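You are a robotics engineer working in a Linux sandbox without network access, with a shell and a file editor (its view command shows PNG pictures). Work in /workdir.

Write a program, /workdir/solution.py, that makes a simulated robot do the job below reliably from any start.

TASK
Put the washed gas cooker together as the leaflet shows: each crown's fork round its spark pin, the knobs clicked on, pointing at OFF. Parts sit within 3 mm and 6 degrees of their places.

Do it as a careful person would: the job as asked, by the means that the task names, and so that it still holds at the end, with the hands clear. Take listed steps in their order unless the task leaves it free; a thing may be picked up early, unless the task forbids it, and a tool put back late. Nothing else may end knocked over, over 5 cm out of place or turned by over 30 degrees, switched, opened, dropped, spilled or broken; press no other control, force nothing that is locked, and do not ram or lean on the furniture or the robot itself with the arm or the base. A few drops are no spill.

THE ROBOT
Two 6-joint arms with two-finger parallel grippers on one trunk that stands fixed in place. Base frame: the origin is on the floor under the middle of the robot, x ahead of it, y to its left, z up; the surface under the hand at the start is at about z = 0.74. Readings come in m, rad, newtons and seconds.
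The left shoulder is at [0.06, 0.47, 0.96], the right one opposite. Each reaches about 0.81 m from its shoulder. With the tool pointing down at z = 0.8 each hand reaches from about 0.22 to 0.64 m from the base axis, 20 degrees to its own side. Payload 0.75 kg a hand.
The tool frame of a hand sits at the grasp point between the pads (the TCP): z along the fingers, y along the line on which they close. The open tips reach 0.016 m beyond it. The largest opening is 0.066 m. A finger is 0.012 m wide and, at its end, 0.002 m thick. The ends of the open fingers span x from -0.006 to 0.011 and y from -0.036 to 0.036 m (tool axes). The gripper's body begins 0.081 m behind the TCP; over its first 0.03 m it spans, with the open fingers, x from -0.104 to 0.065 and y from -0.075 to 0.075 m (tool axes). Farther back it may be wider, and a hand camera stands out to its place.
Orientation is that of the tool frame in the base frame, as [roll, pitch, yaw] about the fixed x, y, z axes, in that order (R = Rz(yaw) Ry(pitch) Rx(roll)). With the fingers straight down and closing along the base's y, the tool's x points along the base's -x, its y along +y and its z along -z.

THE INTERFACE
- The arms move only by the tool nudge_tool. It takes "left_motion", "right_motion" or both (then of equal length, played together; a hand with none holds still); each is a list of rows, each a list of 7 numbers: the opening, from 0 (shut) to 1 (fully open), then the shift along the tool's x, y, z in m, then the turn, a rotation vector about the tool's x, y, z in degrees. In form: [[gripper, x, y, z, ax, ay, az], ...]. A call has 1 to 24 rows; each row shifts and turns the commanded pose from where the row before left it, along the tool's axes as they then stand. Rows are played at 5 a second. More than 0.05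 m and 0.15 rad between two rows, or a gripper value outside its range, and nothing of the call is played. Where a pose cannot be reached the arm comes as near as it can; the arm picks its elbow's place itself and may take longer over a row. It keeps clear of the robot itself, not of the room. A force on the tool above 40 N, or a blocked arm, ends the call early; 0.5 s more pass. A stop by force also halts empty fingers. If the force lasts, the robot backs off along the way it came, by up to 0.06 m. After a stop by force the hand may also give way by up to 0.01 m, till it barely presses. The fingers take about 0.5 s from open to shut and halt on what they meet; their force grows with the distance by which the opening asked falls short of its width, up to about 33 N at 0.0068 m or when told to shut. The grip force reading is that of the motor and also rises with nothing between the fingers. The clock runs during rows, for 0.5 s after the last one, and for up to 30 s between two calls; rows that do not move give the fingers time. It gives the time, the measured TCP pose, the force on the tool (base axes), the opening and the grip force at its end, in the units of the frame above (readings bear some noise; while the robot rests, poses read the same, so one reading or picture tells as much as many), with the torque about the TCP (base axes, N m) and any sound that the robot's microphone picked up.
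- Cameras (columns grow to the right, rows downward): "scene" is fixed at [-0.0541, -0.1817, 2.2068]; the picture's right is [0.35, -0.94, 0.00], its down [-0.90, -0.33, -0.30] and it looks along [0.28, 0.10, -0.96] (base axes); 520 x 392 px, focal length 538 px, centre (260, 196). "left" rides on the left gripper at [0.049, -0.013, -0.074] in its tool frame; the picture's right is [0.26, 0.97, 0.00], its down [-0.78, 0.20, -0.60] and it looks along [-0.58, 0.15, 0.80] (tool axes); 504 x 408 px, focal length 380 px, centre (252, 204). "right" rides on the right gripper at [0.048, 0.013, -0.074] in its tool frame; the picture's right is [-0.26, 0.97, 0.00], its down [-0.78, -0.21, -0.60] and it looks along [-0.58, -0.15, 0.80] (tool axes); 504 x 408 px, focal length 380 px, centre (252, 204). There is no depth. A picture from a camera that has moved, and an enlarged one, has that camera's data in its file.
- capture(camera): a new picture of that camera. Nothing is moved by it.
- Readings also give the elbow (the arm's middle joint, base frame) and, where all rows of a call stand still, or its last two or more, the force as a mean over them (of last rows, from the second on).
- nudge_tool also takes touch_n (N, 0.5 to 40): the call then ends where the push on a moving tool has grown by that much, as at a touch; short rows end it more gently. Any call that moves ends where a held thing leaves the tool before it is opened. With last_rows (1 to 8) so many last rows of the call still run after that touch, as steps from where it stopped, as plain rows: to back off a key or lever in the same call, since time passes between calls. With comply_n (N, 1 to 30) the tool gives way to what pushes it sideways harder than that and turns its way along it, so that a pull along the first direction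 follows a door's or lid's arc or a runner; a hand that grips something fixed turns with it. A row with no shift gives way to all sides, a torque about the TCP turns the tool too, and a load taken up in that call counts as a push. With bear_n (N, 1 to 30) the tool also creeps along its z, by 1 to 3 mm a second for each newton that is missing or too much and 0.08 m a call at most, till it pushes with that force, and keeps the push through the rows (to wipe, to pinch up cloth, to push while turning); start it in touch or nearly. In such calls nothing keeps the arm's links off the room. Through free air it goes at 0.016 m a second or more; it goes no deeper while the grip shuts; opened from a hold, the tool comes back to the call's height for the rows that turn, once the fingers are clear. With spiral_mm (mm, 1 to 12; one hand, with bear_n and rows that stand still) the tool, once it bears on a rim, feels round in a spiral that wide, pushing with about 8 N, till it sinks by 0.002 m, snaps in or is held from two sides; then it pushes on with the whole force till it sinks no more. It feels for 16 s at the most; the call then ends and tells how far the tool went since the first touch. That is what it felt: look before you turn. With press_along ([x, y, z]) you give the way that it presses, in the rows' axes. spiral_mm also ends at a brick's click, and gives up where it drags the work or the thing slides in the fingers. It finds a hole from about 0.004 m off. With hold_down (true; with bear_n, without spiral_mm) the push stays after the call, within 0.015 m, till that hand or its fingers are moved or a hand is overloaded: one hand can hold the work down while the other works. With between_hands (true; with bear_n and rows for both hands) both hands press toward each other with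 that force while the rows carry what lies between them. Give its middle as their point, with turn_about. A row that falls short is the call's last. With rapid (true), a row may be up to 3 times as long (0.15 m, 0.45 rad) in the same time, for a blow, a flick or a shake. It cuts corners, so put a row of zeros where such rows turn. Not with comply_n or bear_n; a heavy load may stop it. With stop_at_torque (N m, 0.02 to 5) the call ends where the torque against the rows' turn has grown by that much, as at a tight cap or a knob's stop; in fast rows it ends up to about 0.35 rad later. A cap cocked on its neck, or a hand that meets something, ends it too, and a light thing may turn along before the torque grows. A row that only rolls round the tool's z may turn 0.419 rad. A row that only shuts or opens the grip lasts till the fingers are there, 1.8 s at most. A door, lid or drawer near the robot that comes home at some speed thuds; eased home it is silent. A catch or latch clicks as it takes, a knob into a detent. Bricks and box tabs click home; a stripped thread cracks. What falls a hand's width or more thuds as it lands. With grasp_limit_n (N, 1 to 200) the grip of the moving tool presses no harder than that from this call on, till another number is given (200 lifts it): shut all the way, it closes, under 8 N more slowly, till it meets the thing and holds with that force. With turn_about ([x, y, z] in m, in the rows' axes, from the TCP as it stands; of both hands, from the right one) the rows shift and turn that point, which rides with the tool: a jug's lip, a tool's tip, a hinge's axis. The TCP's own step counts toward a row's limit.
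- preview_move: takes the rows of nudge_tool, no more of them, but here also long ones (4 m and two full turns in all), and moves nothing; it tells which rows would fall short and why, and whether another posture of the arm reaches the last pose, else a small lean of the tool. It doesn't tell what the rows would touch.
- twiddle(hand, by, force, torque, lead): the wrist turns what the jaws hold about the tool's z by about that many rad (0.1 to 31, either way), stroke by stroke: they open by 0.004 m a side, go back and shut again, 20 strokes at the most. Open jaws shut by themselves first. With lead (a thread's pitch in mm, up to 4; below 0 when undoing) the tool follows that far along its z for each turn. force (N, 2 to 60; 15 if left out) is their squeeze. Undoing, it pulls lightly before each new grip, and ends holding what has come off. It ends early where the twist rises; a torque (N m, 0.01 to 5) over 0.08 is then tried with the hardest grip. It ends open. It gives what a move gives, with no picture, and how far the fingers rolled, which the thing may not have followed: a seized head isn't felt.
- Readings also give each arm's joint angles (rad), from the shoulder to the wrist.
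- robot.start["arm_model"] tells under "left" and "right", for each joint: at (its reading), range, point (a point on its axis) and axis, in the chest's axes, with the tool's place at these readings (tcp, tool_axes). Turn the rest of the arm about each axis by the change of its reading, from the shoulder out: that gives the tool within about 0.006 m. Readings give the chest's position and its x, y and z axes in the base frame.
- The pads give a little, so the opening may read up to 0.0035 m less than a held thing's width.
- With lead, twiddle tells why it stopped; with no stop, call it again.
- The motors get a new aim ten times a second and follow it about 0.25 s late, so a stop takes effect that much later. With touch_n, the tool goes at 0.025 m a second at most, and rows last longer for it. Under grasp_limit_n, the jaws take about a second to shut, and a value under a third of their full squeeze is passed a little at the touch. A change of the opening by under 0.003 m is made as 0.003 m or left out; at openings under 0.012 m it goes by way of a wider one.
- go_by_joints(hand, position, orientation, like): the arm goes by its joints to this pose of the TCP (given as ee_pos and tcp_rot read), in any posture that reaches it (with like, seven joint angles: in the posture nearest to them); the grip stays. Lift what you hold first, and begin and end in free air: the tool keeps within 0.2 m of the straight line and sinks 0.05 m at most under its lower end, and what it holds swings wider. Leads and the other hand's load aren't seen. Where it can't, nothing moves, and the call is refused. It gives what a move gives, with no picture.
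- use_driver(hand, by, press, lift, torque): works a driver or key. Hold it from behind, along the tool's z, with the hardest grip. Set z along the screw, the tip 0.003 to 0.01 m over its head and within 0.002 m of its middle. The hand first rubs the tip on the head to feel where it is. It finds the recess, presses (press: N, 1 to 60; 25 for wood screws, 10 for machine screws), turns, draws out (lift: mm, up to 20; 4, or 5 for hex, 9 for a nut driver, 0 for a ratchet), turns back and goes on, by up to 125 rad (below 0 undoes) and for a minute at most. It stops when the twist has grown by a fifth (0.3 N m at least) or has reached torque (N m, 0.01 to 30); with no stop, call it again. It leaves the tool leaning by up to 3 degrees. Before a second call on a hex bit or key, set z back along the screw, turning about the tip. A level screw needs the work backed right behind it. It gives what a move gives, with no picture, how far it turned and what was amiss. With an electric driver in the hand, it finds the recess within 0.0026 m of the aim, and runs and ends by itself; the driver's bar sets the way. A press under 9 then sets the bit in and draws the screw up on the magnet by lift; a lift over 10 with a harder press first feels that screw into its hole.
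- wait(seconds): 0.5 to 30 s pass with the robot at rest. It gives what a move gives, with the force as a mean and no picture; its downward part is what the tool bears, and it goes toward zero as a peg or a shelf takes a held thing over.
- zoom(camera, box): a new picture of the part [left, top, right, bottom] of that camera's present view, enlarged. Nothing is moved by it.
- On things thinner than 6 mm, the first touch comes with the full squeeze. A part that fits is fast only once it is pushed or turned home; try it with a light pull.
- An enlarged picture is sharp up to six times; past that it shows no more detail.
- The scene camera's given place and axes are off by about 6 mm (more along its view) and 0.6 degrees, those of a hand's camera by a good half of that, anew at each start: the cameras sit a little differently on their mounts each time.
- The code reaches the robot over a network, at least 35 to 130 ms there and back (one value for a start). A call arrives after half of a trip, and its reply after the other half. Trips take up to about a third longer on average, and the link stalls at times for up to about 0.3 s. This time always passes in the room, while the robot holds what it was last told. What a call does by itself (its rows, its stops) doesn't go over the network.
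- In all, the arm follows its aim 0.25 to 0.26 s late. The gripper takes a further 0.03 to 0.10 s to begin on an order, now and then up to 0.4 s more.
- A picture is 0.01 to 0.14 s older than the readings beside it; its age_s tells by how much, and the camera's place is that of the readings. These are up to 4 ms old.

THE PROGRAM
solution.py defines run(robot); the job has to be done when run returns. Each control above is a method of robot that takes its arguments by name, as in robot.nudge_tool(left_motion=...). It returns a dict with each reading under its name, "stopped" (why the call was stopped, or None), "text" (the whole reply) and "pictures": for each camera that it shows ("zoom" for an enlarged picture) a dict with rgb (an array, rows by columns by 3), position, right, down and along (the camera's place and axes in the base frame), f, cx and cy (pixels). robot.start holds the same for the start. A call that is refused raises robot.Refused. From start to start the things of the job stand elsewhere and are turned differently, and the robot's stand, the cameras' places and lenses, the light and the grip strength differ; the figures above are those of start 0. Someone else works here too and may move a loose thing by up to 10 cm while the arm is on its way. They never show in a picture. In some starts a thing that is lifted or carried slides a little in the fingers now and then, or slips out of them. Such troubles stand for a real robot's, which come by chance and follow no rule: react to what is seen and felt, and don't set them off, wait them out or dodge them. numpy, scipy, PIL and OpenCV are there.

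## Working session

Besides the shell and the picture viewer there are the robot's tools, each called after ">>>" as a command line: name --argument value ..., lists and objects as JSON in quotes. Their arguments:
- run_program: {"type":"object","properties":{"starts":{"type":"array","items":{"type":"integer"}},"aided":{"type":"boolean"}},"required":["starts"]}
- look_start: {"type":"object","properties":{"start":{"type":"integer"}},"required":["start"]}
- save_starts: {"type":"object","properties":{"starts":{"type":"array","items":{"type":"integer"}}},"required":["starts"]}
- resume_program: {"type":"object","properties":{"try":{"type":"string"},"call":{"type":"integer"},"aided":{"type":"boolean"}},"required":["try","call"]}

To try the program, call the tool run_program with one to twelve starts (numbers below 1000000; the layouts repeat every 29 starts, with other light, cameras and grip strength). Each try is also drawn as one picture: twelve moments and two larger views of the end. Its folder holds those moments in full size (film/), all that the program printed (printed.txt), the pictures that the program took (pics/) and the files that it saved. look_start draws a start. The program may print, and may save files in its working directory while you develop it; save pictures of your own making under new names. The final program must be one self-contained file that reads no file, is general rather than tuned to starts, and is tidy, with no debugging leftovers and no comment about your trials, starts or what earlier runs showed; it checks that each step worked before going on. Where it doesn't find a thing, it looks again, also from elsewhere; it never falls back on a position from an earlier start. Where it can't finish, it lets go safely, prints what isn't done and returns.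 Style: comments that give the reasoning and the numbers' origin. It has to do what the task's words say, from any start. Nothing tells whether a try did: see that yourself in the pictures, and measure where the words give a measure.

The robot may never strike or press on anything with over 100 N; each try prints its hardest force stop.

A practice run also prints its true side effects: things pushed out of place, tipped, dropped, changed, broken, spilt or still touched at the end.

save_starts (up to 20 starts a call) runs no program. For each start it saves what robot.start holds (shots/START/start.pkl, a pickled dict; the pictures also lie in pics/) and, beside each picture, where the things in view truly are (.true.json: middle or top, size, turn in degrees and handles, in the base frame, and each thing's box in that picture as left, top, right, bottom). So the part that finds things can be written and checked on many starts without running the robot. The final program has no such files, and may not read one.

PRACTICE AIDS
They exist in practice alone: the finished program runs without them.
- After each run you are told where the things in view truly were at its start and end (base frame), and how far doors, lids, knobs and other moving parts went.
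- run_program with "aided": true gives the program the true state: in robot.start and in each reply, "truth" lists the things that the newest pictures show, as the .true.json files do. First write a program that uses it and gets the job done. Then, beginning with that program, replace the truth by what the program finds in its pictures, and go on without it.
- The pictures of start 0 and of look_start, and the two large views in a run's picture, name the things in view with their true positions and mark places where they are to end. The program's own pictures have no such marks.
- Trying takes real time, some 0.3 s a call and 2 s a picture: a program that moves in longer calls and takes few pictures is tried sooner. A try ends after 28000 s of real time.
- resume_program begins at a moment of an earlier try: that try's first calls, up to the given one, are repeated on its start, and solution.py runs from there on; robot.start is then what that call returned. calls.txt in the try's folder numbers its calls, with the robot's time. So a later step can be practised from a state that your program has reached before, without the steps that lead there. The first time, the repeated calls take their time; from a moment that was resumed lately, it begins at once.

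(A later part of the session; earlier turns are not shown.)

```bash
cd /workdir/dev; cat src/55_room.py src/70_job.py
```

```text
# ---------------------------------------------------------------- room to move

class Room:
    """How high things stand over each spot. The hand comes from above, so that is all it needs."""

    def __init__(self, calibration, parts):
        self.calibration, self.parts, self.sizes = calibration, parts, [None] * 3
        self.relief = np.zeros(MAP.shape[:2])
        self.bare = np.zeros(MAP.shape[:2])

    @property
    def cooker(self):
        return self.calibration.cooker

    @property
    def table(self):
        return self.cooker[2, 3] - COOKER_HEIGHT

    def seat(self, part):
        return self.cooker @ part.home

    def hide_parts(self, view, but=()):
        for part in self.parts:
            if part not in but and part.pose is not None:
                for hull in part.hulls:
                    view.hide(apply(part.pose, hull), 5)

    def on_cooker(self, places, margin=0.0):
        local = (places[..., :2] - self.cooker[:2, 3]) @ self.cooker[:2, :2]
        return ((local[..., 0] > COOKER_FRONT - margin) & (local[..., 0] < COOKER_BACK + margin)
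                & (abs(local[..., 1]) < COOKER_SIDE + margin))

    def floor(self, places, margin=0.0):
        return self.table + COOKER_HEIGHT * self.on_cooker(places, margin)

    @staticmethod
    def read(image, places):
        cells = np.round((places[..., :2] - MAP[0, 0]) / CELL).astype(int)
        return image[tuple(np.moveaxis(np.clip(cells, 0, np.array(image.shape) - 1), -1, 0))]

    def posts(self, without=None):
        """The cooker's fittings and the parts as upright cylinders: x, y, radius, top."""
        fittings = np.array([each for y in BURNERS for each in (
            (0, y, DISH_FOOT, DISH_HEIGHT), (0, y, SOCKET["large"], SOCKET_HEIGHT),
            (PIN_X["medium"], y, 7 * MM, PIN_HEIGHT), (STEM_X, y, STEM_RADIUS, STEM_HEIGHT))] + [INLET])
        fittings[:, [0, 1, 3]] = apply(self.cooker, fittings[:, [0, 1, 3]])
        return np.vstack([fittings] + [part.posts() for part in self.parts
                                       if part is not without and part.pose is not None])

    def headroom(self, points, margin, without=None):
        """By how much the lowest of the points (last axis but one) clears what stands within `margin` of it."""
        height = np.maximum(self.floor(points, margin), self.table + self.read(self.relief, points))
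        low, high = points[..., :2].reshape(-1, 2).min(0), points[..., :2].reshape(-1, 2).max(0)
        for x, y, radius, top in self.posts(without):
            if np.all(low - radius - margin < (x, y)) and np.all((x, y) < high + radius + margin):
                near = np.hypot(points[..., 0] - x, points[..., 1] - y) < radius + margin
                height = np.maximum(height, top * near)
        return (points[..., 2] - height).min(-1)

    def spots(self, part, shoulders, goal):
        """A few flat, free places to set a part down at, on the bare table or on the cooker's
        top, handy for the arms at these shoulders and else near the goal."""
        places = MAP[::2, ::2].reshape(-1, 2)
        free = (self.on_cooker(places, -part.foot - 8 * MM)
                | ~self.on_cooker(places, part.radius + 25 * MM) & (self.read(self.bare, places) > part.radius + 20 * MM))
        for x, y, radius, _ in self.posts(part):
            free &= np.hypot(*(places - (x, y)).T) > radius + part.radius + 14 * MM
        spots = np.c_[places, self.floor(places)][free]
        # An upright hand works best at up to 0.5 m from its shoulder.
        far = np.max([np.hypot(*(spots - shoulder)[:, :2].T) for shoulder in shoulders], 0).clip(0.5)
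        chosen = []
        for spot in spots[np.argsort(far + 0.1 * np.linalg.norm(spots - goal, axis=1))]:
            if all(norm(spot - other) > 50 * MM for other in chosen):
                chosen.append(spot)
                if len(chosen) == 6:
                    break
        return chosen


# ---------------------------------------------------------------- choosing grasps

HEADINGS = np.arange(72) * 5 * DEG
LEANS = np.r_[np.arange(0, 25, 5), np.arange(25, 51, 2.5)] * DEG
# Setting a part down and taking it anew is worth as much as a lean of 45 degrees.
RELAY_COST = 2.25
# What it costs to pass closer than this to something; the hand strays by a few millimetres.
MARGINS = ((12 * MM, 1.0), (8 * MM, 2.0), (5 * MM, 4.0), (2 * MM, np.inf))
Move = collections.namedtuple("Move", "cost arm grip grasp target")


def spun(table, yaw):
    """A table over headings in the room, read by headings about a part that has this yaw."""
    return np.roll(table, -int(round(yaw / HEADINGS[1])), 0)


class Hold:
    """One arm with one grip on one part. Its tables run over all headings and leans."""

    def __init__(self, room, arm, part, grip):
        self.room, self.arm, self.part, self.grip = room, arm, part, grip
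        self.grasps = np.array([[grip.pose(heading, lean) for lean in LEANS] for heading in HEADINGS])
        self.points, shut = (arm.hull(opening) @ self.grasps[..., :3, :3].swapaxes(-1, -2) + self.grasps[..., None, :3, 3]
                             for opening in (grip.opening, grip.width))
        # All but the fingers' ends keeps a margin below it too; heights are surer than places.
        self.sag = 0.6 * np.outer(arm.hull(grip.opening)[:, 2] < -10 * MM, UP)
        self.own = np.where(part.in_the_way(self.points) | part.in_the_way(shut), np.inf, grip.cost)
        if grip.headings:
            self.own[~np.isin(np.round(HEADINGS / DEG), grip.headings)] = np.inf

    def costs(self, place, seated=False):
        """How awkward it is to take or leave the part at a place."""
        costs = np.full(self.own.shape, np.inf)
        poses = level(place) @ self.grasps
        near = np.linalg.norm(poses[..., :3, 3] - HAND * poses[..., :3, 2] - self.arm.shoulder, axis=-1) < STRETCH
        if near.any() and not (seated and self.grip.makeshift):
            # On a seat, the fingertips are meant to come close to the burner's own fittings.
            minded = self.points[0, 0, :, 2] > (30 * MM if seated else 0)
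            points, sag = (self.points[near] + place)[:, minded], self.sag[minded]
            costs[near] = sum(np.where(self.room.headroom(points - margin * sag, margin, self.part) > 0, 0, cost)
                              for margin, cost in MARGINS)
            for h, l in np.argwhere(np.isfinite(costs)):
                costs[h, l] += self.arm.strain(poses[h, l]) + (LEANS[l] / (30 * DEG)) ** 2
        return costs + seated * (LEANS / self.part.easy_lean) ** 4

    def best(self, here, yaw, there, place, yaws):
        """The cheapest move between two tables, over the yaws at which it may end. The part
        is carried level, so the lean stays the same and the heading turns with it."""
        taken = spun(here, yaw) + self.own
        totals = np.array([taken + spun(there, each) for each in yaws])
        k, h, l = np.unravel_index(totals.argmin(), totals.shape)
        return Move(totals[k, h, l], self.arm, self.grip, self.grasps[h, l], level(place, yaws[k]))


def plan(room, arms, part):
    """The next move for a part, and whether it ends on the seat or only at a spot on the way."""
    holds = [Hold(room, arm, part, grip) for arm in arms for grip in part.grips]
    seat, yaw = room.seat(part)[:3, 3], yaw_of(part.pose)
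    seat_yaws = yaw_of(room.cooker) + np.arange(0, 2 * np.pi - 1e-6, part.period or HEADINGS[1])
    # Its height is the least sure of its measures, and it cannot be lower than what it stands on.
    place = np.r_[part.pose[:2, 3], max(part.pose[2, 3], room.floor(part.pose[:3, 3]))]
    taking = [hold.costs(place) for hold in holds]
    seating = [hold.costs(seat, seated=True) for hold in holds]

    def cheapest(starts, start_yaw, ends, place, yaws):
        return min((hold.best(here, start_yaw, there, place, yaws) for hold, here, there in zip(holds, starts, ends)),
                   key=lambda move: move.cost)

    def handiest(tables):
        return holds[int(np.argmin([table.min() for table in tables]))].arm.shoulder

    best = direct = cheapest(taking, yaw, seating, seat, seat_yaws)
    if direct.cost > min((spun(here, yaw) + hold.own).min() for hold, here in zip(holds, taking)) + RELAY_COST:
        for spot in room.spots(part, (handiest(taking), handiest(seating)), seat):
            there = [hold.costs(spot) for hold in holds]
            for turn in HEADINGS[::2] if part.period else [0.0]:
                first = cheapest(taking, yaw, there, spot, [turn] if part.period else HEADINGS)
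                cost = first.cost + RELAY_COST + cheapest(there, turn, seating, seat, seat_yaws).cost + norm(spot - seat)
                if cost < best.cost:
                    best = first._replace(cost=cost)
    if not np.isfinite(best.cost):
        raise Trouble("no grasp reaches it")
    return best, best is direct


# ---------------------------------------------------------------- the job

# Views of the cooker that tell an arm's errors apart: how far to the arm's own side of the
# cooker's middle, from how far, and the hand's turn and lean in degrees.
CALIBRATION_VIEWS = ((0.12, 0.2, 0, -10), (0.15, 0.14, 0, 0), (0.15, 0.14, -80, 0),
                     (0.15, 0.14, 80, 0), (0.0, 0.14, 0, 20), (0.08, 0.12, -30, 0))
# A hand's camera takes in some 25 by 15 cm from 22 cm away.
SEARCH_PLACES = [np.array(place) for place in itertools.product((0.25, 0.39, 0.53, 0.67), np.arange(-0.6, 0.61, 0.2))]
# Three parts take up to a dozen moves and looks; the rest is for trouble.
MOVES_PER_STEP, TROUBLES_PER_PART = 40, 8


class Job:
    def __init__(self, robot):
        self.hands = [Hand(robot, side) for side in ("left", "right")]
        self.mishaps = (Trouble, robot.Refused)
        self.scene, self.calibration = Scene(robot), Calibration(self.hands)
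        self.calibration.put_cooker(level((0, 0, TABLE_GUESS + COOKER_HEIGHT)))
        self.parts = ([kind(size) for kind in (Crown, Cap) for size in SIZES]
                      + [kind() for kind in (Support, Knob) for _ in BURNERS])
        self.room = Room(self.calibration, self.parts)
        for hand in self.hands:
            hand.room = self.room

    def park(self, but=None):
        for hand in self.hands:
            if hand is not but:
                hand.park()

    def calibration_views(self, hand):
        self.park(but=hand)
        views = []
        for aside, distance, turn, lean in CALIBRATION_VIEWS:
            aim = apply(self.room.cooker, (-30 * MM, 0, 0))
            aim[1] = np.clip(aim[1] - hand.sign * aside, -0.3, 0.3)
            pose = hand.overlook(aim, distance, turn * DEG, lean * DEG)
            if pose is not None:
                hand.travel(pose)
                views.append(hand.picture())
        mounts = [find_mount(hand, view) for view in views]
        say('  mounts', [(round(m.share, 2), (m.pose[:3, 3] / MM).round(1).tolist()) for m in mounts])  #DBG
        hand.mount = max(mounts, key=lambda fit: fit.hits).pose
        return [hand.prepared(view) for view in views]

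    def calibrate(self):
        for hand in self.hands:
            hand.settle()
        self.park()
        cooker = self.scene.find_cooker()
        self.calibration.put_cooker(cooker)
        self.scene.map(self.room)
        views = [(hand, k, view) for hand in self.hands for k, view in enumerate(self.calibration_views(hand))]
        for hand, k, view in views:
            self.calibration.update(hand, view, cooker_outline(self.room.sizes), wide=k < 4)
        # Each burner has the socket whose rims fit best, and no two are alike.
        hits = np.array([[sum(view.fit(lambda eye: joined(socket_edges(y, size, eye)), self.room.cooker,
                                       [0.5 * MM] * 3 + [1e-4] * 3, reaches=(3, 2, 2)).hits for _, _, view in views)
                          for size in SIZES] for y in BURNERS])
        order = max(itertools.permutations(range(3)), key=lambda order: hits[range(3), order].sum())
        self.room.sizes = [SIZES[k] for k in order]
        # A second pass starts near the answer, and has the sockets to go by.
        self.calibration.forget()
        fits = [self.calibration.update(hand, view, cooker_outline(self.room.sizes)) for hand, _, view in views]
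        say('  sizes', self.room.sizes, hits.round().tolist(), [round(f.share, 2) for f in fits])  #DBG
        self.calibration.anchor()
        self.scene.error = self.room.cooker @ inv(cooker) @ self.scene.error
        self.park()
        self.scene.align(self.room)

    def survey(self):
        """With the fixed camera, see which parts have left their places, and look for those."""
        self.park()
        candidates = self.scene.map(self.room)

        def is_at(part, place, is_ring):
            return part.pose is not None and isinstance(part, Support) == is_ring and norm(part.pose[:2, 3] - place) < 25 * MM

        for part in self.parts:
            if part.pose is not None and not self.room.on_cooker(part.pose[:3, 3]):
                if not any(is_at(part, *candidate) for candidate in candidates):
                    part.lose()
        for place, is_ring in candidates:
            missing = [part for part in self.parts if part.pose is None and isinstance(part, Support) == is_ring]
            if missing and not any(is_at(part, place, is_ring) for part in self.parts):
                guess = level((*place, self.room.floor(place)))
                view = self.scene.zoom(guess, 85 * MM)
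                keep('zoom', view, guess)  #DBG
                self.identify(view, guess, missing, STANDING * (1, 1, 0.2, 0.2, 0.2, 1))

    def identify(self, view, guess, missing, spread):
        """If one of the missing parts shows near a guessed pose, enter it there."""
        free = view.free.copy()
        if not self.room.on_cooker(guess[:3, 3]):
            view.hide(apply(self.room.cooker, COOKER_BOX))
        fits = {part: part.locate(view, guess, 12 * MM, spread) for part in {part.name: part for part in missing}.values()}
        say('  blob', guess[:2, 3] / MM, [(p.name[0] + p.name[-3:], round(f.share, 2), round(f.merit)) for p, f in fits.items()])  #DBG
        part = max(fits, key=lambda part: fits[part].merit)
        if fits[part].merit > 10:
            part.pose = fits[part].pose
            note('seen', part, fits[part], guess, view)  #DBG
        view.free, view.fields = free, {}

    def visit(self, place, distance, turn=0.0):
        """Bring the nearer hand's camera over a place. Returns that hand, or None if it cannot get there."""
        aim = np.r_[place, self.room.floor(place)]
        hand = min(self.hands, key=lambda hand: norm(aim - hand.shoulder))
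        pose = hand.overlook(aim, distance, turn)
        if pose is None:
            return None
        self.park(but=hand)
        hand.grip, hand.opening = 1.0, FULL_OPENING
        hand.travel(pose)
        return hand

    def search(self, part):
        """Look for a part with the hands' cameras, first where it was last seen."""
        last = part.last_seen[:2] if part.last_seen is not None else self.room.cooker[:2, 3]
        for place in [last] + sorted(SEARCH_PLACES, key=lambda place: norm(place - last)):
            hand = self.visit(place, 0.18)
            if hand is None:
                continue
            view = hand.look()
            self.room.hide_parts(view)
            keep('search', view, part.name)  #DBG
            for guess in likely_poses(view, part, self.room):
                self.identify(view, guess, [each for each in self.parts if each.pose is None and each is not part] + [part], ANYHOW)
                if part.pose is not None:
                    return
        raise Trouble("it was not found")

    def assign(self, part):
        """Crowns and caps go by size. Supports and knobs go where they have least far to go."""
        def home(y):
            return level((STEM_X * isinstance(part, Knob), y, part.rise))

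        def cost(each, y):
            far = norm((self.room.cooker @ home(y) - each.pose)[:2, 3]) if each.pose is not None else 1.0
            return far ** 2 - (far < each.radius + 10 * MM)

        if part.size:
            part.home = home(BURNERS[self.room.sizes.index(part.size)])
        else:
            parts = [each for each in self.parts if each.name == part.name]
            order = min(itertools.permutations(BURNERS), key=lambda order: sum(map(cost, parts, order)))
            part.home = home(order[parts.index(part)])
        if isinstance(part, Cap):
            crown = next(each for each in self.parts if isinstance(each, Crown) and each.size == part.size)
            part.home[:2, 3] = apply(inv(self.room.cooker), crown.pose[:3, 3])[:2]

    def advance(self, part):
        """Take a part one move nearer to its seat."""
        if part.pose is None:
            self.search(part)
        self.assign(part)
        move, final = plan(self.room, self.hands, part)
        hand, grip = move.arm, move.grip
        say(part.name, hand.side, 'final' if final else 'relay', f'cost {move.cost:.1f} lean {np.arccos(-move.grasp[2, 2]) / DEG:.0f} grip {part.grips.index(move.grip)} t={hand.reply["time"]:.0f}')  #DBG
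        self.park(but=hand)
        hand.grip, hand.opening = grip.opening / FULL_OPENING, grip.opening
        expected, aimed, measured = part.pose, part.pose @ move.grasp, part.measured
        hand.go_to_view(aimed)
        hand.find(part, 20 * MM)
        # A plan made on a rough sighting is made anew; if it turns out much otherwise, so is the view.
        if not measured or norm((part.pose - expected)[:2, 3]) > 10 * MM or abs(part.turn_from(expected, part.pose)) > 8 * DEG:
            move, final = plan(self.room, self.hands, part)
            change = to_twist(inv(aimed) @ part.pose @ move.grasp)
            say('  anew', move.arm.side, final, f'cost {move.cost:.1f} lean {np.arccos(-move.grasp[2, 2]) / DEG:.0f}', norm(change[3:]) / DEG)  #DBG
            if move.arm is not hand or move.grip is not grip or norm(change[:3]) > 12 * MM or norm(change[3:]) > 16 * DEG:
                return
        hand.take(part, move)
        if not final:
            hand.set_down(move.target)
            hand.find(part, 12 * MM)
            return
        hand.seat(move)
        if not part.seated:
            self.confirm(part)

    def confirm(self, part):
        """Look at a part on its seat again. Only what looks amiss from two sides is taken up anew."""
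        for turn in (0.0, -50 * DEG):
            hand = self.visit(self.room.seat(part)[:2, 3], 0.14, turn)
            if hand:
                hand.check(part)
            if part.seated:
                break

    def recover(self, part):
        """Free the hands, and look afresh for the part that gave trouble."""
        for hand in self.hands:
            hand.empty()
        self.park()
        part.lose()
        # A second trouble may come from the fixed camera's mistake.
        if part.troubles % 2:
            self.survey()

    def step(self, parts):
        """Seat some parts, then confirm each, as a later move may have knocked it. Returns whether they all sit."""
        def urgency(part):
            return (1, part.pose[1, 3]) if part.seated else (0, part.troubles // 3)

        sure, troubled = [], None
        for _ in range(MOVES_PER_STEP):
            waiting = [part for part in parts if part not in sure and part.troubles < TROUBLES_PER_PART]
            if not waiting:
                break
            part = troubled or min(waiting, key=urgency)
            try:
                if troubled:
                    self.recover(part)
                    troubled = None
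                elif part.seated:
                    self.confirm(part)
                    sure += [part] if part.seated else []
                else:
                    sure = []
                    self.advance(part)
            except self.mishaps as trouble:
                print(f"{part.name}: {trouble}")
                say('TROUBLE', part.name, trouble)  #DBG
                troubled = part
                part.troubles += 1
        return len(sure) == len(parts)

    def finish(self):
        """Leave the hands empty and clear, and tell what is not done."""
        for attempt in range(3):
            with contextlib.suppress(*self.mishaps):
                for hand in self.hands:
                    hand.empty()
                self.park()
                break
        for part in self.parts:
            if not part.seated:
                print(f"Not done: a {part.name} is not on its seat.")

    def run(self):
        for attempt in range(3):
            try:
                self.calibrate()
                self.survey()
            except self.mishaps as trouble:
                print(trouble)
                continue
            # The leaflet's four steps, and a last look at all that the caps do not cover.
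            all(self.step(self.parts[first:last]) for first, last in ((0, 3), (3, 6), (6, 9), (9, 12), (3, 12)))
            break
        self.finish()


def run(robot):
    Job(robot).run()
```

```bash
cd /workdir/dev; cat src/30_things.py src/32_parts.py src/25_solids.py
```

```text
# ---------------------------------------------------------------- the things

# All sizes were measured in pictures from several sides.
FULL_OPENING = 66 * MM
# A finger: its inner face narrows to a 10 mm edge, 16.5 mm beyond the TCP.
TIP = np.array([2.9, 0, 16.5]) * MM
FINGER = np.array([[7.8, 0, 16.5], [-2.0, 0, 16.5], [-18.6, 4.5, -30],
                   [7.8, 2.1, 16.5], [17.2, 22.2, -30]]) * MM
FINGER_BLADE = np.vstack([FINGER, np.array([[-18.6, 22.2, -30], [17.2, 4.5, -30]]) * MM])
# The thick root of a finger, which hides much when the fingers are near each other.
FINGER_ROOT = np.array([[x, y, z] for x in (-24, 21) for y in (3, 27) for z in (-27, -60)]) * MM
FINGER_SKIN = np.array([FINGER_BLADE[tip] + (FINGER_BLADE[root] - FINGER_BLADE[tip]) * back / 46.5
                        for tip, root in ((0, 6), (1, 2), (3, 4), (1, 5)) for back in (0, 3, 7, 12, 19, 27, 36, 46.5)])
# The fingers' rails, the box that sticks out opposite the camera, and the camera in its own frame.
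HAND_BODY = np.array([(x, y, z) for xs, ys in (((-22, 22), range(-75, 76, 25)), ((-104, -80, -55), (-24, 0, 24)))
                      for x in xs for y in ys for z in (-81, -111)]) * MM
CAMERA_BOX = np.array(list(itertools.product((-9, 9), (-9, 9), (0, -12)))) * MM

# The cooker's frame lies on its top under the middle burner; x points from the
# knobs to the burners, which is also the way to OFF and to the spark pins.
COOKER_HEIGHT = 58 * MM
COOKER_FRONT, COOKER_BACK, COOKER_SIDE, COOKER_BEVEL = -130.7 * MM, 85 * MM, 250.5 * MM, 4 * MM
COOKER_BOX = np.array(list(itertools.product((COOKER_FRONT, COOKER_BACK), (-COOKER_SIDE, COOKER_SIDE), (-COOKER_HEIGHT, 0))))
BURNERS = (166.7 * MM, 0.0, -166.7 * MM)
DISH_FOOT, DISH_TOP, DISH_HEIGHT = 54.15 * MM, 50.5 * MM, 5.75 * MM
SOCKET_HEIGHT = 15.6 * MM
STEM_X, STEM_RADIUS, STEM_HEIGHT = -105.1 * MM, 2.9 * MM, 13 * MM
SIZES = ("small", "medium", "large")
SOCKET = dict(zip(SIZES, np.array([15.7, 17.3, 18.8]) * MM))
BORE = dict(zip(SIZES, np.array([8.7, 10.25, 11.8]) * MM))
PIN_X = dict(zip(SIZES, np.array([27.2, 31.3, 35.4]) * MM))
PIN_HEIGHT = 29 * MM
# The gas inlet sticks out at the back: x, y, radius and top of a cylinder round it.
INLET = (95 * MM, 190 * MM, 15 * MM, -15 * MM)


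def finger_points(points, opening):
    return [(points + [0, opening / 2, 0]) * [1, side, 1] for side in (1, -1)]


def finger_outline(opening):
    edges = []
    for near, far, root, outer, outer_root in finger_points(FINGER, opening):
        edges += [line(near + 0.1 * (far - near), far + 0.1 * (near - far), 10),
                  line(far + 0.03 * (root - far), far + 0.8 * (root - far), 24),
                  line(outer + 0.03 * (outer_root - outer), outer + 0.55 * (outer_root - outer), 24)]
    return lambda eye: joined(edges)


def socket_edges(y, size, eye):
    return [circle((0, y, SOCKET_HEIGHT), SOCKET[size], 36),
            circle((0, y, SOCKET_HEIGHT), BORE[size], 24),
            circle((0, y, DISH_HEIGHT), SOCKET[size], 36, eye, 0.25)]


def cooker_outline(sizes):
    """`sizes` names each burner's socket, or holds None where it is unknown or covered."""
    def outline(eye):
        edges = []
        for y, size in zip(BURNERS, sizes):
            edges += [circle((0, y, 0), DISH_FOOT, 90, eye, 0.25, (DISH_FOOT - DISH_TOP) / DISH_HEIGHT),
                      circle((0, y, DISH_HEIGHT), DISH_TOP, 90),
                      circle((STEM_X, y, STEM_HEIGHT), STEM_RADIUS, 16)]
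            edges += rod((STEM_X, y, 2 * MM), (STEM_X, y, STEM_HEIGHT - MM), STEM_RADIUS, 8, eye)
            edges += socket_edges(y, size, eye) if size else []
        # The top's rounded edges are sharp only where they stand against the table.
        b = COOKER_BEVEL
        corners = np.array([(COOKER_BACK - b, COOKER_SIDE - b, -b), (COOKER_BACK - b, b - COOKER_SIDE, -b),
                            (COOKER_FRONT + b, b - COOKER_SIDE, -b), (COOKER_FRONT + b, COOKER_SIDE - b, -b)])
        for start, end in zip(corners, np.roll(corners, -1, 0)):
            out = np.cross(UP, unit(end - start))
            if (eye - start) @ out < 0:
                sides = rod(start, end, b, int(norm(end - start) / (5 * MM)), eye)
                edges.append(max(sides, key=lambda side: side[0][0] @ out))
        return joined(edges)
    return outline


class Grip:
    """A way to take a part; sizes are given in mm. The fingers close on `width`, with
    their tips `height` over its foot and `back` from its axis. Leaning, their edge
    dips at its rear end, so they go up and ahead by `lift` times the lean's sine.
    A grip with a `cost` is the less sure one; a `makeshift` is good for fetching but not for seating."""

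    def __init__(self, width, height, lift=0.0, back=0.0, headings=None, cost=0.0, makeshift=False):
        self.width, self.height, self.lift, self.back = np.array([width, height, lift, back]) * MM
        self.opening = min(FULL_OPENING, self.width + 18 * MM)
        self.headings, self.cost, self.makeshift = headings, cost, makeshift

    def pose(self, heading, lean):
        """The hand's pose in the part's frame."""
        axes, lift = hand_axes(heading, lean), self.lift * np.sin(lean)
        return frame(rot_z(heading) @ (lift - self.back, 0, self.height + lift) - axes @ TIP, axes)


class Part:
    """A loose part. Its frame lies at the middle of its foot, with x along the fork
    or the knob's mark. The first `round_solids` of its solids look alike at any yaw.

    period     the yaw after which it repeats itself, 0 if it is round
    rise       the height of its foot over the cooker's top when it is seated
    sink       how far it goes down from first meeting its seat until it is home
    foot       the radius that it stands on
    easy_lean  the hand's lean up to which it is seated without trouble
    plain      the share of its outline that must fit for it to count as seen
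    askew      how far it may sit rolled or turned between the pads
    peek       how far beyond its seat it is first held, for the camera to see that seat
    slack      the yaw from its seat that is accepted: 6 degrees less the measuring error
    """
    size, period, round_solids, easy_lean = None, 2 * np.pi, 1, 30 * DEG
    plain, askew, peek, slack = 0.4, 3 * DEG, 0.0, 4.5 * DEG

    def __init__(self):
        self.pose, self.last_seen, self.home = None, None, None
        self.measured, self.seated, self.troubles = False, False, 0
        self.outline = solid_outline(self.solids)
        self.hulls = [hull for solid in self.solids for hull in solid.hulls()]
        self.corners = np.vstack(self.hulls)
        self.radius, self.height = np.hypot(*self.corners[:, :2].T).max(), self.corners[:, 2].max()
        self.name = f"{self.size} {self.kind}" if self.size else self.kind

    def lose(self):
        if self.pose is not None:
            self.last_seen, self.pose, self.measured, self.seated = self.pose[:3, 3], None, False, False

    def posts(self):
        """Upright cylinders (x, y, radius, top) that enclose the part."""
        return np.array([[*self.pose[:2, 3], self.radius, apply(self.pose, self.corners)[:, 2].max()]])

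    def in_the_way(self, points):
        """Whether points of the hand (last axis but one) would meet the part where they should not."""
        return np.zeros(points.shape[:-2], bool)

    def locate(self, view, guess, reach, spread):
        """Find the part, at any yaw, within `reach` of a guessed pose."""
        scale = view.scale(guess)
        blur = max(1.0, round(0.7 * MM * scale))
        centred = solid_outline(self.solids[:self.round_solids])
        guesses = grid(guess, reach, blur / scale)
        pose = guesses[view.match(centred, guesses, blur).argmax()]
        pose = view.fit(centred, pose, spread, reaches=(4, 3, 2)).pose
        if self.period:
            keys = solid_outline(self.solids[self.round_solids:], self.solids[:self.round_solids])
            turned = [pose @ level(yaw=yaw) for yaw in np.arange(0, self.period, 3 * DEG)]
            # A few points of a mostly hidden fork match well by chance, so their number counts too.
            pose = max(turned, key=lambda each: view.match(keys, [each], blur)[0]
                       * np.sqrt(len(keys(apply(inv(each), view.camera[:3, 3]))[0])))
        return view.fit(self.outline, self.right_way_round(view, pose), spread)

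    def right_way_round(self, view, pose):
        return pose

    def sits_on(self, seat):
        """Once down, a part is held within 1 mm; caught on a rim it is 4 mm aside or up, or tilts by 7 degrees or more."""
        off = inv(seat) @ self.pose
        say('  OFF SEAT', T6(off)[:5], self.turn_from(seat, self.pose) / DEG)  #DBG
        return (norm(off[:2, 3]) < 2.7 * MM and abs(off[2, 3]) < 3.5 * MM and tilt_of(off) < 4.5 * DEG
                and abs(self.turn_from(seat, self.pose)) < self.slack)

    def turn_from(self, a, b):
        """The least yaw that takes the part from one pose to looking as in another."""
        return wrap(yaw_of(b) - yaw_of(a), self.period) if self.period else 0.0


class Crown(Part):
    kind, round_solids = "crown", 2
    # Round the pin the fork has under 6 degrees of play; beside it, it would be over 15 off.
    slack = 9 * DEG
    # Its 9 mm spigot goes into the socket.
    sink, rise = 9 * MM, 7.6 * MM

    def __init__(self, size):
        radius, hole = {"small": (21, 5.8), "medium": (25, 7.3), "large": (29, 8.8)}[size]
        self.size, self.foot = size, BORE[size]
        self.solids = [Drum(radius - 0.45, 14, 21, radius - 8.2, crease=True), Drum(radius, 9, 14, hole, crease=True),
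                       Block((radius - 1, 4.2, 9), (radius + 11, 7.2, 14), 0.5, step=1.2),
                       Block((radius - 1, -7.2, 9), (radius + 11, -4.2, 14), 0.5, step=1.2)]
        # Along its whole wall, which leaves room to slide; or else higher up, at worst just over the fork.
        self.grips = [Grip(2 * radius, 6, lift=3), Grip(2 * radius, 11, cost=1),
                      Grip(2 * radius, 15.5, lift=5, cost=4, makeshift=True)]
        super().__init__()

    def posts(self):
        body, fork = self.solids[1].radius, apply(self.pose, (self.radius - 6 * MM, 0, 14 * MM))
        return np.array([[*self.pose[:2, 3], body, super().posts()[0, 3]], [*fork[:2], 9.5 * MM, fork[2]]])

    def in_the_way(self, points):
        x, y, z = np.moveaxis(points, -1, 0)
        return ((x > 0) & (x < self.radius + 2 * MM) & (abs(y) < 8.5 * MM) & (z < 15 * MM)).any(-1)


class Cap(Part):
    kind, period = "cap", 0
    # Its disc ends on top of the crown, with the 6.5 mm spigot in the crown's recess.
    sink, rise = 6.5 * MM, 21.1 * MM

    def __init__(self, size):
        radius = {"small": 21.5, "medium": 25.5, "large": 29.5}[size]
        self.size, self.foot = size, (radius - 9.5) * MM
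        self.solids, self.grips = [Drum(radius, 6.5, 11, bevel=0.7)], [Grip(2 * radius, 3.5, lift=2.5)]
        super().__init__()


class Support(Part):
    kind, period, foot, easy_lean, askew = "pot support", np.pi / 2, 60 * MM, 25 * DEG, 0.5 * DEG
    # Its ring goes round the dish, with the prongs on the diagonals as in the leaflet.
    sink, rise = DISH_HEIGHT, 0.0
    solids = [Drum(59.6, 0, 11, 54.8, 0.3, crease=True),
              *(Block(low, (64, 2.25, 45), 1.1, yaw * DEG, 3.7, crease=True) for yaw in (45, 135, 225, 315)
                for low in ((55.5, -2.25, 1), (34.2, -2.25, 39)))]
    # By the inner end of the nearest prong, as close to its middle as can be.
    grips = [Grip(4.5, 32, back=42, headings=(45, 135, 225, 315))]


class Knob(Part):
    kind, foot, easy_lean, peek = "knob", 16 * MM, 15 * DEG, 18 * MM
    sink, rise = 13 * MM, 2.5 * MM
    solids = [Drum(16, 0, 12, bevel=0.7), Block((-15.2, -5.7, 12), (15.2, 5.7, 25.5), 2.3, step=1.5),
              Block((2.3, -1.25, 25.5), (13.4, 1.25, 25.9), step=1.0)]
    # By its ridge, just over the disc, which then bears the push onto the stem; or else by the disc.
    grips = [Grip(11.4, 14, lift=3, headings=(0, 180)), Grip(32, 3.5, lift=2.5, cost=0.5, makeshift=True)]
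    clicked = False

    def sits_on(self, seat):
        """A knob that has clicked is on its stem, so it only has to be still there and point at OFF."""
        say('  OFF SEAT', T6(inv(seat) @ self.pose))  #DBG
        return self.clicked and norm((self.pose - seat)[:3, 3]) < 8 * MM and abs(self.turn_from(seat, self.pose)) < self.slack

    def right_way_round(self, view, pose):
        mark = line((4 * MM, 0, 26 * MM), (12 * MM, 0, 26 * MM), 9)[0]
        return max((pose, pose @ level(yaw=np.pi)), key=lambda each: view.brightness(apply(each, mark)))


# ---------------------------------------------------------------- solids

def rim(points, along, a, b, bevel, eye, crease):
    """What shows of a rounded edge between faces with the normals `a` and `b`: its
    silhouette, and with `crease` also the edge itself where both faces are in view."""
    toward = unit(eye - points)
    fa, fb = (a * toward).sum(1, keepdims=True), (b * toward).sum(1, keepdims=True)
    keep = ((fa * fb < 0) | (crease & (fa > 0.15) & (fb > 0.15)))[:, 0]
    return (points + bevel * (unit(abs(fb) * a + abs(fa) * b) - a - b))[keep], along[keep]


class Drum:
    """An upright round solid, hollow if it has a bore. Sizes are given in mm."""

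    def __init__(self, radius, low, high, bore=0.0, bevel=0.0, crease=False, count=72):
        self.radius, self.low, self.high, self.bore, self.bevel = np.array([radius, low, high, bore, bevel]) * MM
        self.crease, self.count = crease, count

    def contains(self, points):
        r, z = np.hypot(points[..., 0], points[..., 1]), points[..., 2]
        return (r < self.radius) & (r >= self.bore) & (z > self.low) & (z < self.high)

    def edges(self, eye):
        found = []
        for radius, side in ((self.radius, 1), (self.bore, -1))[:1 + (self.bore > 0)]:
            for height, face in ((self.high, UP), (self.low, -UP)):
                points, along, out = ring(height * UP, radius, self.count)
                found.append(rim(points, along, side * out, face, self.bevel, eye, self.crease))
        if np.hypot(*eye[:2]) > 2 * self.radius:
            found += rod((self.low + self.bevel) * UP, (self.high - self.bevel) * UP, self.radius, 4, eye)
        return found

    def hulls(self):
        """Convex pieces; a thin ring is cut up, so that its opening stays free."""
        points = np.stack([ring(z * UP, r, 24)[0] for z in (self.low, self.high) for r in (self.bore, self.radius)], 1)
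        if self.bore < 0.8 * self.radius:
            return [points.reshape(-1, 3)]
        return list(np.concatenate([points, np.roll(points, 1, 0)], 1))


class Block:
    """A box between two corners (mm), turned by `yaw` about the thing's axis."""

    def __init__(self, low, high, bevel=0.0, yaw=0.0, step=2.0, crease=False):
        self.bounds, self.bevel, self.axes = np.array([low, high]) * MM, bevel * MM, rot_z(yaw)
        self.crease = crease
        lines = []
        for k, i, j in ((0, 1, 2), (1, 2, 0), (2, 0, 1)):
            for si, sj in itertools.product((0, 1), repeat=2):
                ends = self.bounds.copy()
                ends[:, i], ends[:, j] = self.bounds[si, i], self.bounds[sj, j]
                ends[:, k] += self.bevel, -self.bevel
                points, along = line(*ends, int(round((high[k] - low[k]) / step, 1)) or 1)
                faces = (2 * si - 1) * np.eye(3)[i], (2 * sj - 1) * np.eye(3)[j]
                lines.append(np.stack(np.broadcast_arrays(points, along, *faces)))
        self.lines = np.concatenate(lines, 1) @ self.axes.T

    def contains(self, points):
        local = points @ self.axes
        return ((local > self.bounds[0]) & (local < self.bounds[1])).all(-1)

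    def edges(self, eye):
        return [rim(*self.lines, self.bevel, eye, self.crease)]

    def hulls(self):
        return [np.array(list(itertools.product(*self.bounds.T))) @ self.axes.T]


def solid_outline(solids, blockers=()):
    """The outline of some solids, less what they or the `blockers` hide."""
    def outline(eye):
        points, along = joined([edge for solid in solids for edge in solid.edges(eye)])
        rays = points[:, None] + np.geomspace(3 * MM, 70 * MM, 24)[:, None] * unit(eye - points)[:, None]
        hidden = np.any([solid.contains(rays).any(1) for solid in (*solids, *blockers)], 0)
        return points[~hidden], along[~hidden]
    return outline
```

```bash
cd /workdir/dev; cat src/20_vision.py src/40_calib.py src/50_survey.py
```

```text
# ---------------------------------------------------------------- fitting edges

class View:
    """A picture with its camera. An outline is a function of the eye's place in a
    thing's own frame that gives points on the visible edges and their directions."""

    def __init__(self, picture):
        self.rgb, self.f = np.asarray(picture["rgb"]), picture["f"]
        self.centre = np.array([picture["cx"], picture["cy"]]) - 0.5
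        axes = np.array([picture["right"], picture["down"], picture["along"]]).T
        self.given = frame(picture["position"], Rotation.from_matrix(axes).as_matrix())
        self.camera = self.given
        self.free = np.zeros(self.rgb.shape[:2], np.uint8)
        self.free[3:-3, 3:-3] = 1
        # The root evens out the contrast between black parts and bright steel.
        image = cv2.GaussianBlur(16 * np.sqrt(self.rgb.astype(np.float32) + 4), (0, 0), 0.8)
        self.gx = cv2.Sobel(image, cv2.CV_32F, 1, 0) / 8
        self.gy = cv2.Sobel(image, cv2.CV_32F, 0, 1) / 8
        self.fields = {}

    def project(self, points):
        """Pixels of points given in the camera's frame."""
        return self.centre + self.f * points[..., :2] / np.maximum(points[..., 2:], 1e-3)

    def pixels(self, points):
        return self.project(apply(inv(self.camera), points))

    def on_plane(self, pixels, height):
        rays = np.c_[(np.atleast_2d(pixels) - self.centre) / self.f, np.ones(np.size(pixels) // 2)]
        rays = rays @ self.camera[:3, :3].T
        return self.camera[:3, 3] + rays * (height - self.camera[2, 3]) / rays[:, 2:]

    def sample(self, image, pixels):
        if not pixels.size:
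            return np.zeros(pixels.shape[:2] + image.shape[2:])
        return cv2.remap(image, pixels.astype(np.float32), None, cv2.INTER_LINEAR)

    def is_free(self, pixels):
        return self.sample(self.free, pixels[None])[0] > 0

    def hide(self, points, margin=3):
        """Mask out the hull of these points (base frame) as standing in the way."""
        local = apply(inv(self.camera), points)
        pixels = self.project(local[local[:, 2] > 0.005])
        if len(pixels) > 2:
            hull = cv2.convexHull(np.clip(pixels, -5000, 5000).round().astype(np.int32))
            cv2.fillConvexPoly(self.free, hull, 0)
            cv2.polylines(self.free, [hull], True, 0, 2 * margin + 1)
        self.fields = {}

    def scale(self, pose):
        """Pixels per metre at this place."""
        return self.f / norm(pose[:3, 3] - self.camera[:3, 3])

    def brightness(self, points):
        """The median grey value at those of the points that are in view."""
        pixels = self.pixels(points)
        values = self.sample(self.rgb, pixels[None])[0][self.is_free(pixels)]
        return float(np.median(values)) if len(values) else np.nan

    def _trace(self, local, directions):
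        pixels = self.project(local)
        return pixels, unit(self.project(local + 1e-4 * directions) - pixels)

    def match(self, outline, poses, blur):
        """For each pose, how well edges in the picture run along the outline (about 0 to 1)."""
        if blur not in self.fields:
            power = (self.gx ** 2 + self.gy ** 2).mean(2) + 2.5 ** 2
            doubled = np.dstack([(self.gy ** 2 - self.gx ** 2).mean(2), (-2 * self.gx * self.gy).mean(2)])
            self.fields[blur] = cv2.GaussianBlur(doubled * (self.free / power)[..., None], (0, 0), blur)
        poses = inv(self.camera) @ np.array(poses)
        points, directions = outline(inv(poses[len(poses) // 2])[:3, 3])
        if not len(points):
            return np.zeros(len(poses))
        scores = []
        for batch in np.array_split(poses.astype(np.float32), len(poses) // 500 + 1):
            axes = batch[:, :3, :3].transpose(0, 2, 1)
            pixels, t = self._trace(points @ axes + batch[:, None, :3, 3], directions @ axes)
            got = self.sample(self.fields[blur], pixels)
            scores.append((got[..., 0] * (t[..., 0] ** 2 - t[..., 1] ** 2)
                           + got[..., 1] * 2 * t[..., 0] * t[..., 1]).mean(1))
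        return np.concatenate(scores)

    def edges(self, pixels, along, reach):
        """The offset across `along` to the likeliest edge near each pixel, and its weight."""
        across = np.stack([along[:, 1], -along[:, 0]], 1)
        steps = np.arange(-reach - 1, reach + 1.01, 0.5)
        slope = 0
        for side in (-1.5, 0, 1.5):
            at = (pixels + side * along)[:, None] + steps[None, :, None] * across[:, None]
            slope = slope + (self.sample(self.gx, at) * across[:, 0, None, None]
                             + self.sample(self.gy, at) * across[:, 1, None, None]) / 3
        slope = np.sqrt((slope ** 2).mean(2))
        a, b, c = slope[:, :-2], slope[:, 1:-1], slope[:, 2:]
        weight = np.where((b > a) & (b >= c) & (b > 1), b * b / (b * b + 9), 0)
        offset = steps[1:-1] + 0.25 * np.clip((a - c) / np.minimum(a - 2 * b + c, -1e-6), -1, 1)
        best = np.arange(len(b)), (weight * np.exp(-0.5 * (offset / (0.6 * reach)) ** 2)).argmax(1)
        return across, offset[best], weight[best]

    def fit(self, outline, prior, spread, start=None, reaches=(6, 5, 4, 3, 3, 2, 2)):
        """Pull a pose onto the picture's edges.

        `spread` is the covariance of the pose about `prior` (or its six standard
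        deviations) in the thing's own frame; `reaches` are the search widths in
        pixels, one for each round."""
        spread = np.diag(np.square(spread)) if np.ndim(spread) == 1 else spread
        stiffness = np.linalg.inv(spread)
        pose = prior if start is None else start
        for reach in reaches:
            seen = inv(self.camera) @ pose
            points, directions = outline(inv(seen)[:3, 3])
            local = apply(seen, points)
            pixels, along = self._trace(local, directions @ seen[:3, :3].T)
            keep = self.is_free(pixels) & (local[:, 2] > 0.02)
            if keep.sum() < 8:
                return Fit(pose, np.zeros((6, 6)), 0.0, 0.0)
            points, local = points[keep], local[keep]
            across, offset, weight = self.edges(pixels[keep], along[keep], reach)
            pull = np.c_[across, -(across * local[:, :2]).sum(1) / local[:, 2]] * self.f / local[:, 2:]
            pull = pull @ seen[:3, :3]
            slopes = np.c_[pull, np.cross(points, pull)]
            away, step = to_twist(inv(prior) @ pose), np.zeros(6)
            for _ in range(5):
                trust = weight / (1 + ((offset - slopes @ step) / (0.3 * reach)) ** 2)
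                information = slopes.T @ (slopes * trust[:, None])
                step = np.linalg.solve(information + stiffness, slopes.T @ (trust * offset) - stiffness @ away)
            pose = pose @ from_twist(step)
        hits = (weight * (np.abs(offset - slopes @ step) < 1)).sum()
        return Fit(pose, information, hits, hits / len(weight))


class Fit:
    """A fitted pose. `hits` counts the outline's points that lie within a pixel of
    an edge, weighted by contrast; `share` is their part of those in view."""

    def __init__(self, pose, information, hits, share):
        self.pose, self.information, self.hits, self.share = pose, information, hits, share
        # For telling models apart: up to 35 % of an outline meets edges by chance.
        self.merit = hits - 0.35 * hits / max(share, 1e-6)


def grid(pose, reach, step):
    """Poses shifted over a level square round `pose`."""
    steps = np.arange(-reach, reach + step / 2, step)
    poses = np.tile(pose, (len(steps) ** 2, 1, 1))
    poses[:, :2, 3] += np.array(list(itertools.product(steps, steps)))
    return poses


def ring(centre, radius, count):
    """Points of a level circle, their directions and their outward normals."""
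    angles = (np.arange(count) + 0.5) * 2 * np.pi / count
    out = np.c_[np.cos(angles), np.sin(angles), np.zeros(count)]
    return np.asarray(centre) + radius * out, np.cross(UP, out), out


def circle(centre, radius, count, eye=None, facing=0.0, rise=0.0):
    """A level circle. With an eye, only where the wall at it faces the eye; the
    wall's normal rises by `rise` for a cone, and a negative radius looks inward."""
    points, directions, out = ring(centre, abs(radius), count)
    if eye is None:
        return points, directions
    normals = unit(np.sign(radius) * out + rise * UP)
    keep = (normals * unit(eye - points)).sum(1) > facing
    return points[keep], directions[keep]


def line(a, b, count):
    a, b = np.array(a, float), np.array(b, float)
    return a + np.outer((np.arange(count) + 0.5) / count, b - a), np.tile(unit(b - a), (count, 1))


def rod(a, b, radius, count, eye):
    """The two sides of a round rod, as the eye sees them."""
    points, directions = line(a, b, count)
    toward = eye - a - directions[0] * ((eye - a) @ directions[0])
    sine = radius / norm(toward)
    side = np.cross(directions[0], unit(toward)) * np.sqrt(max(0, 1 - sine ** 2))
    return [(points + radius * (sine * unit(toward) + s * side), directions) for s in (1, -1)]


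def joined(edges):
    return np.vstack([e[0] for e in edges]), np.vstack([e[1] for e in edges])


# ---------------------------------------------------------------- calibration

def find_mount(arm, view):
    """The camera's true pose in the hand, from where the open fingers show."""
    view.camera = arm.nominal_mount
    outline = finger_outline(arm.width)
    steps = np.arange(-9, 9.1, 1.5) * MM
    guesses = [frame(shift) for shift in itertools.product(steps, repeat=3)]
    start = guesses[view.match(outline, guesses, 2.0).argmax()]
    # The mount is off by about 3 mm and a quarter of a degree.
    found = view.fit(outline, frame(), [3 * MM] * 3 + [0.25 * DEG] * 3, start, (8, 6, 5, 4, 3, 3, 2, 2))
    found.pose = inv(found.pose) @ arm.nominal_mount
    return found


class Calibration:
    """A Kalman filter over the cooker's place and both arms' errors, fed with
    pictures of the cooker from the hands."""

    COOKER_SPREAD = np.array([15 * MM, 15 * MM, 3 * MM, 1.5 * DEG])
    # What a single view departs from the model by: play in the joints, noise in the readings.
    VIEW_SPREAD = np.array([0.5 * MM] * 3 + [0.2 * DEG] * 3)

    def __init__(self, arms):
        self.arms = arms
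        self.state = np.zeros(4 + 2 * len(ARM_ERRORS))
        self.forget()

    def forget(self):
        self.covariance = np.diag(np.r_[self.COOKER_SPREAD, ARM_ERRORS, ARM_ERRORS] ** 2)

    def put_cooker(self, pose):
        self.state[:4] = *pose[:3, 3], yaw_of(pose)
        self.covariance[:4], self.covariance[:, :4] = 0, 0
        self.covariance[:4, :4] = np.diag(self.COOKER_SPREAD ** 2)

    def anchor(self):
        """Keep the cooker where it is reckoned to be, so that all further news goes to the arms."""
        links = self.covariance[:, :4]
        self.covariance = self.covariance - links @ np.linalg.solve(links[:4], links.T)

    @property
    def cooker(self):
        return level(self.state[:3], self.state[3])

    def _slots(self, arm):
        return 4 + len(ARM_ERRORS) * self.arms.index(arm) + np.arange(len(ARM_ERRORS))

    def _cooker_in_hand(self, arm, reading, state):
        return inv(arm.actual(reading, state[self._slots(arm)])) @ level(state[:3], state[3])

    def update(self, arm, view, outline, wide=False):
        """Fit the cooker in a view from `arm`. If it fits, learn from it and move the
        view's camera to where the fit shows it to be."""
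        expected = self._cooker_in_hand(arm, view.reading, self.state)
        slopes = np.zeros((6, len(self.state)))
        for k in np.r_[:4, self._slots(arm)]:
            nudged = self.state + 1e-5 * np.eye(len(self.state))[k]
            slopes[:, k] = to_twist(inv(expected) @ self._cooker_in_hand(arm, view.reading, nudged)) / 1e-5
        spread = slopes @ self.covariance @ slopes.T + spread_at(expected, self.VIEW_SPREAD)
        cooker = self.cooker
        view.camera = cooker @ inv(expected) @ arm.mount
        if wide:
            # Before calibration the camera may look 10 degrees amiss.
            turns = np.arange(-13, 13.1, 0.5) * DEG
            guesses = [view.camera @ from_twist([0, 0, depth, 0, 0, roll]) for roll in np.arange(-6, 7, 2) * DEG
                       for depth in (-10 * MM, 0, 10 * MM)]
            pans = np.tile(np.eye(4), (len(turns) ** 2, 1, 1))
            pans[:, :3, :3] = Rotation.from_rotvec([(a, b, 0) for a in turns for b in turns]).as_matrix()
            guesses = np.concatenate([g @ pans @ inv(view.camera) @ cooker for g in guesses])
            scores = view.match(outline, guesses, 2.5)
            fits = [view.fit(outline, cooker, 4 * spread, guesses[k], (10, 8, 6, 5, 4, 3, 3, 2, 2))
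                    for k in np.argsort(-scores)[:12:2]]
        else:
            guesses = grid(cooker, 4 * MM, 0.5 * MM)
            starts = (cooker, guesses[view.match(outline, guesses, 1.0).argmax()])
            fits = [view.fit(outline, cooker, 4 * spread, start, (5, 4, 3, 3, 2, 2)) for start in starts]
        # Edge points err alike by about 2 pixels, hence the factors of 4.
        found = max(fits, key=lambda fit: fit.hits)
        found.good = found.hits > 15 and found.share > 0.3
        if found.good:
            after = np.linalg.inv(np.linalg.inv(spread) + found.information / 4)
            gain = self.covariance @ slopes.T @ np.linalg.inv(spread)
            self.state = self.state + gain @ to_twist(inv(cooker) @ found.pose)
            self.covariance = self.covariance - gain @ (spread - after) @ gain.T
            for each in self.arms:
                each.errors = self.state[self._slots(each)]
            view.camera = self.cooker @ inv(found.pose) @ view.camera
        return found


# ---------------------------------------------------------------- the fixed camera

# The table is at "about 0.74"; the cooker, once found, gives the exact height.
TABLE_GUESS = 0.74
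# A map of all that the arms can reach.
CELL = 4 * MM
MAP = np.dstack(np.meshgrid(np.arange(0.05, 0.95, CELL), np.arange(-0.9, 0.9, CELL), indexing="ij"))


def disc(radius):
    steps = np.arange(-int(radius / CELL), int(radius / CELL) + 1) * CELL
    return (np.hypot(*np.meshgrid(steps, steps)) <= radius).astype(np.uint8)


def mean_over(image, outer, inner=0.0):
    """The mean of a map over a disc or ring round each cell."""
    steps = np.arange(-int(outer / CELL) - 1, int(outer / CELL) + 2) * CELL
    r = np.hypot(*np.meshgrid(steps, steps))
    kernel = np.clip((outer - r) / CELL + 0.5, 0, 1) * (np.clip((r - inner) / CELL + 0.5, 0, 1) if inner else 1)
    return cv2.filter2D(image.astype(np.float32), -1, kernel / kernel.sum())


class Scene:
    """The fixed camera. `error` takes its stated pose to the calibrated one."""

    def __init__(self, robot):
        self.robot, self.error, self.last, self.first = robot, frame(), None, None

    def look(self):
        self.last = View(self.robot.capture(camera="scene")["pictures"]["scene"])
        self.last.camera = self.error @ self.last.given
        return self.last

    def zoom(self, pose, reach):
        """An enlarged picture of what lies within `reach` of a place."""
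        middle = self.last.project(apply(inv(self.error @ self.last.given), pose[:3, 3]))
        half, size = reach * self.last.scale(pose), self.last.rgb.shape[1::-1]
        box = np.r_[np.maximum(middle - half, 0), np.minimum(middle + half, size)]
        view = View(self.robot.zoom(camera="scene", box=box.tolist())["pictures"]["zoom"])
        view.camera = self.error @ view.given
        return view

    def find_cooker(self):
        """Three dishes in a row give its place; its stems and edges tell which side is its front."""
        view, top = self.look(), TABLE_GUESS + COOKER_HEIGHT
        poses = np.tile(level((0, 0, top)), (MAP[..., 0].size, 1, 1))
        poses[:, :2, 3] = MAP.reshape(-1, 2)
        rims = circle((0, 0, DISH_HEIGHT / 2), (DISH_FOOT + DISH_TOP) / 2, 48)
        dishes = view.match(lambda eye: rims, poses, 1.0).reshape(MAP.shape[:2])
        rows = []
        for yaw in np.arange(0, np.pi, DEG):
            step = rot_z(yaw)[:2, 1] * BURNERS[0] / CELL
            score = sum(np.roll(dishes, np.round(k * step).astype(int), (0, 1)) for k in (-1, 0, 1))
            rows.append((score.max(), yaw, score.argmax()))
        _, yaw, cell = max(rows)
        view = self.zoom(poses[cell], COOKER_SIDE + 20 * MM)
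        found = max((view.fit(cooker_outline([None] * 3), poses[cell] @ level(yaw=yaw + turn),
                              [5 * MM, 5 * MM, 0.2 * MM, 0.02 * DEG, 0.02 * DEG, 2 * DEG]) for turn in (0, np.pi)),
                    key=lambda fit: fit.hits)
        if found.share < 0.3:
            raise Trouble("the cooker was not found")
        return level(found.pose[:3, 3], yaw_of(found.pose))

    def align(self, room):
        """Put the camera's pose right by the cooker; it is given to 1.5 cm and 0.6 degrees."""
        view = self.zoom(room.cooker, COOKER_SIDE + 20 * MM)
        room.hide_parts(view)
        found = view.fit(cooker_outline(room.sizes), room.cooker, [5 * MM, 5 * MM, 15 * MM] + [0.6 * DEG] * 3)
        note('align', None, found, room.cooker, view, cooker_outline(room.sizes))  #DBG
        if found.share > 0.3:
            self.error = room.cooker @ inv(found.pose) @ self.error

    def map(self, room):
        """Enter the bare table and what stands behind it in the room's maps. Returns places where parts may be."""
        view = self.look()
        self.first = self.first or view
        pixels = view.pixels(np.dstack([MAP, room.floor(MAP) + 10 * MM]))
        colours, seen = view.sample(view.rgb, pixels), view.sample(view.free, pixels) > 0
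        view.hide(apply(room.cooker, COOKER_BOX), 1)
        cooker = seen & (view.sample(view.free, pixels) == 0)
        table = np.median(colours[room.on_cooker(MAP, 0.15) & seen & ~cooker], 0)
        # The cooker is compared with how it looked while bare.
        usual = np.where(cooker[..., None], view.sample(self.first.rgb, pixels), table)
        strange = np.maximum(strangeness(colours, usual), ~seen)
        # No part is wider than 7 cm but for the supports' thin rings.
        foreign = cv2.morphologyEx(np.uint8(strange > 0.5), cv2.MORPH_OPEN, disc(36 * MM))
        foreign = cv2.dilate(foreign & ~cooker, disc(12 * MM))
        room.bare = CELL * cv2.distanceTransform(1 - foreign, cv2.DIST_L2, 3)
        # The leaflet leans back at 70 degrees; whatever else lies beyond the bare table is taken for the same.
        room.relief = np.minimum(np.tan(70 * DEG) * CELL * np.cumsum(foreign * (MAP[..., 0] > room.cooker[0, 3] + 0.1), 0), 0.3)
        keep('map', strange, foreign, room.relief, ~cooker | room.on_cooker(MAP))  #DBG
        return [each for each in blobs(strange, ~cooker | room.on_cooker(MAP)) if not room.read(foreign, each[0])]


def strangeness(colours, usual):
    """0 where a colour is the usual one, or that in shadow; 1 where it is plainly another."""
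    ratio = np.log((colours + 4.0) / (usual + 4.0))
    grey = ratio.mean(-1)
    hue = np.linalg.norm(ratio - grey[..., None], axis=-1)
    return np.clip(np.maximum(hue / 0.15 - 0.6, abs(grey) / 0.4 - 1.2), 0, 1)


def blobs(strange, shown):
    """Cells of a map round which something of a part's size stands out, the plainest first."""
    def mean(outer, inner=0.0):
        return mean_over(strange * shown, outer, inner) / np.maximum(mean_over(shown, outer, inner), 0.4)

    discs = [mean(r) - mean(r + 14 * MM, r + 5 * MM) for r in np.arange(15, 31, 5) * MM]
    rings = mean(61 * MM, 53 * MM) - mean(48 * MM, 38 * MM)
    found = []
    for score, is_ring in ((np.max(discs, 0), False), (rings, True)):
        peaks = (score == cv2.dilate(score, disc(28 * MM))) & (score > 0.2)
        found += [(score[tuple(cell)], MAP[tuple(cell)], is_ring) for cell in np.argwhere(peaks)]
    return [each[1:] for each in sorted(found, key=lambda each: -each[0])]


def likely_poses(view, part, room):
    """The three places in a view at which edges run most like the part's round outline."""
    pixels = np.argwhere(view.free[::3, ::3])[:, ::-1] * 3.0
    places = np.vstack([view.on_plane(pixels, height) for height in (room.table, room.cooker[2, 3])])
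    places = places[(abs(places[:, 2] - room.floor(places)) < MM) & (np.linalg.norm(places - view.camera[:3, 3], axis=1) < 0.45)]
    poses = np.tile(np.eye(4), (len(places), 1, 1))
    poses[:, :3, 3] = places
    scores = view.match(solid_outline(part.solids[:part.round_solids]), poses, 2.0) if len(poses) else []
    for _ in range(3 * (len(poses) > 0)):
        yield poses[scores.argmax()]
        scores[np.linalg.norm(places - places[scores.argmax()], axis=1) < 20 * MM] = -1
```

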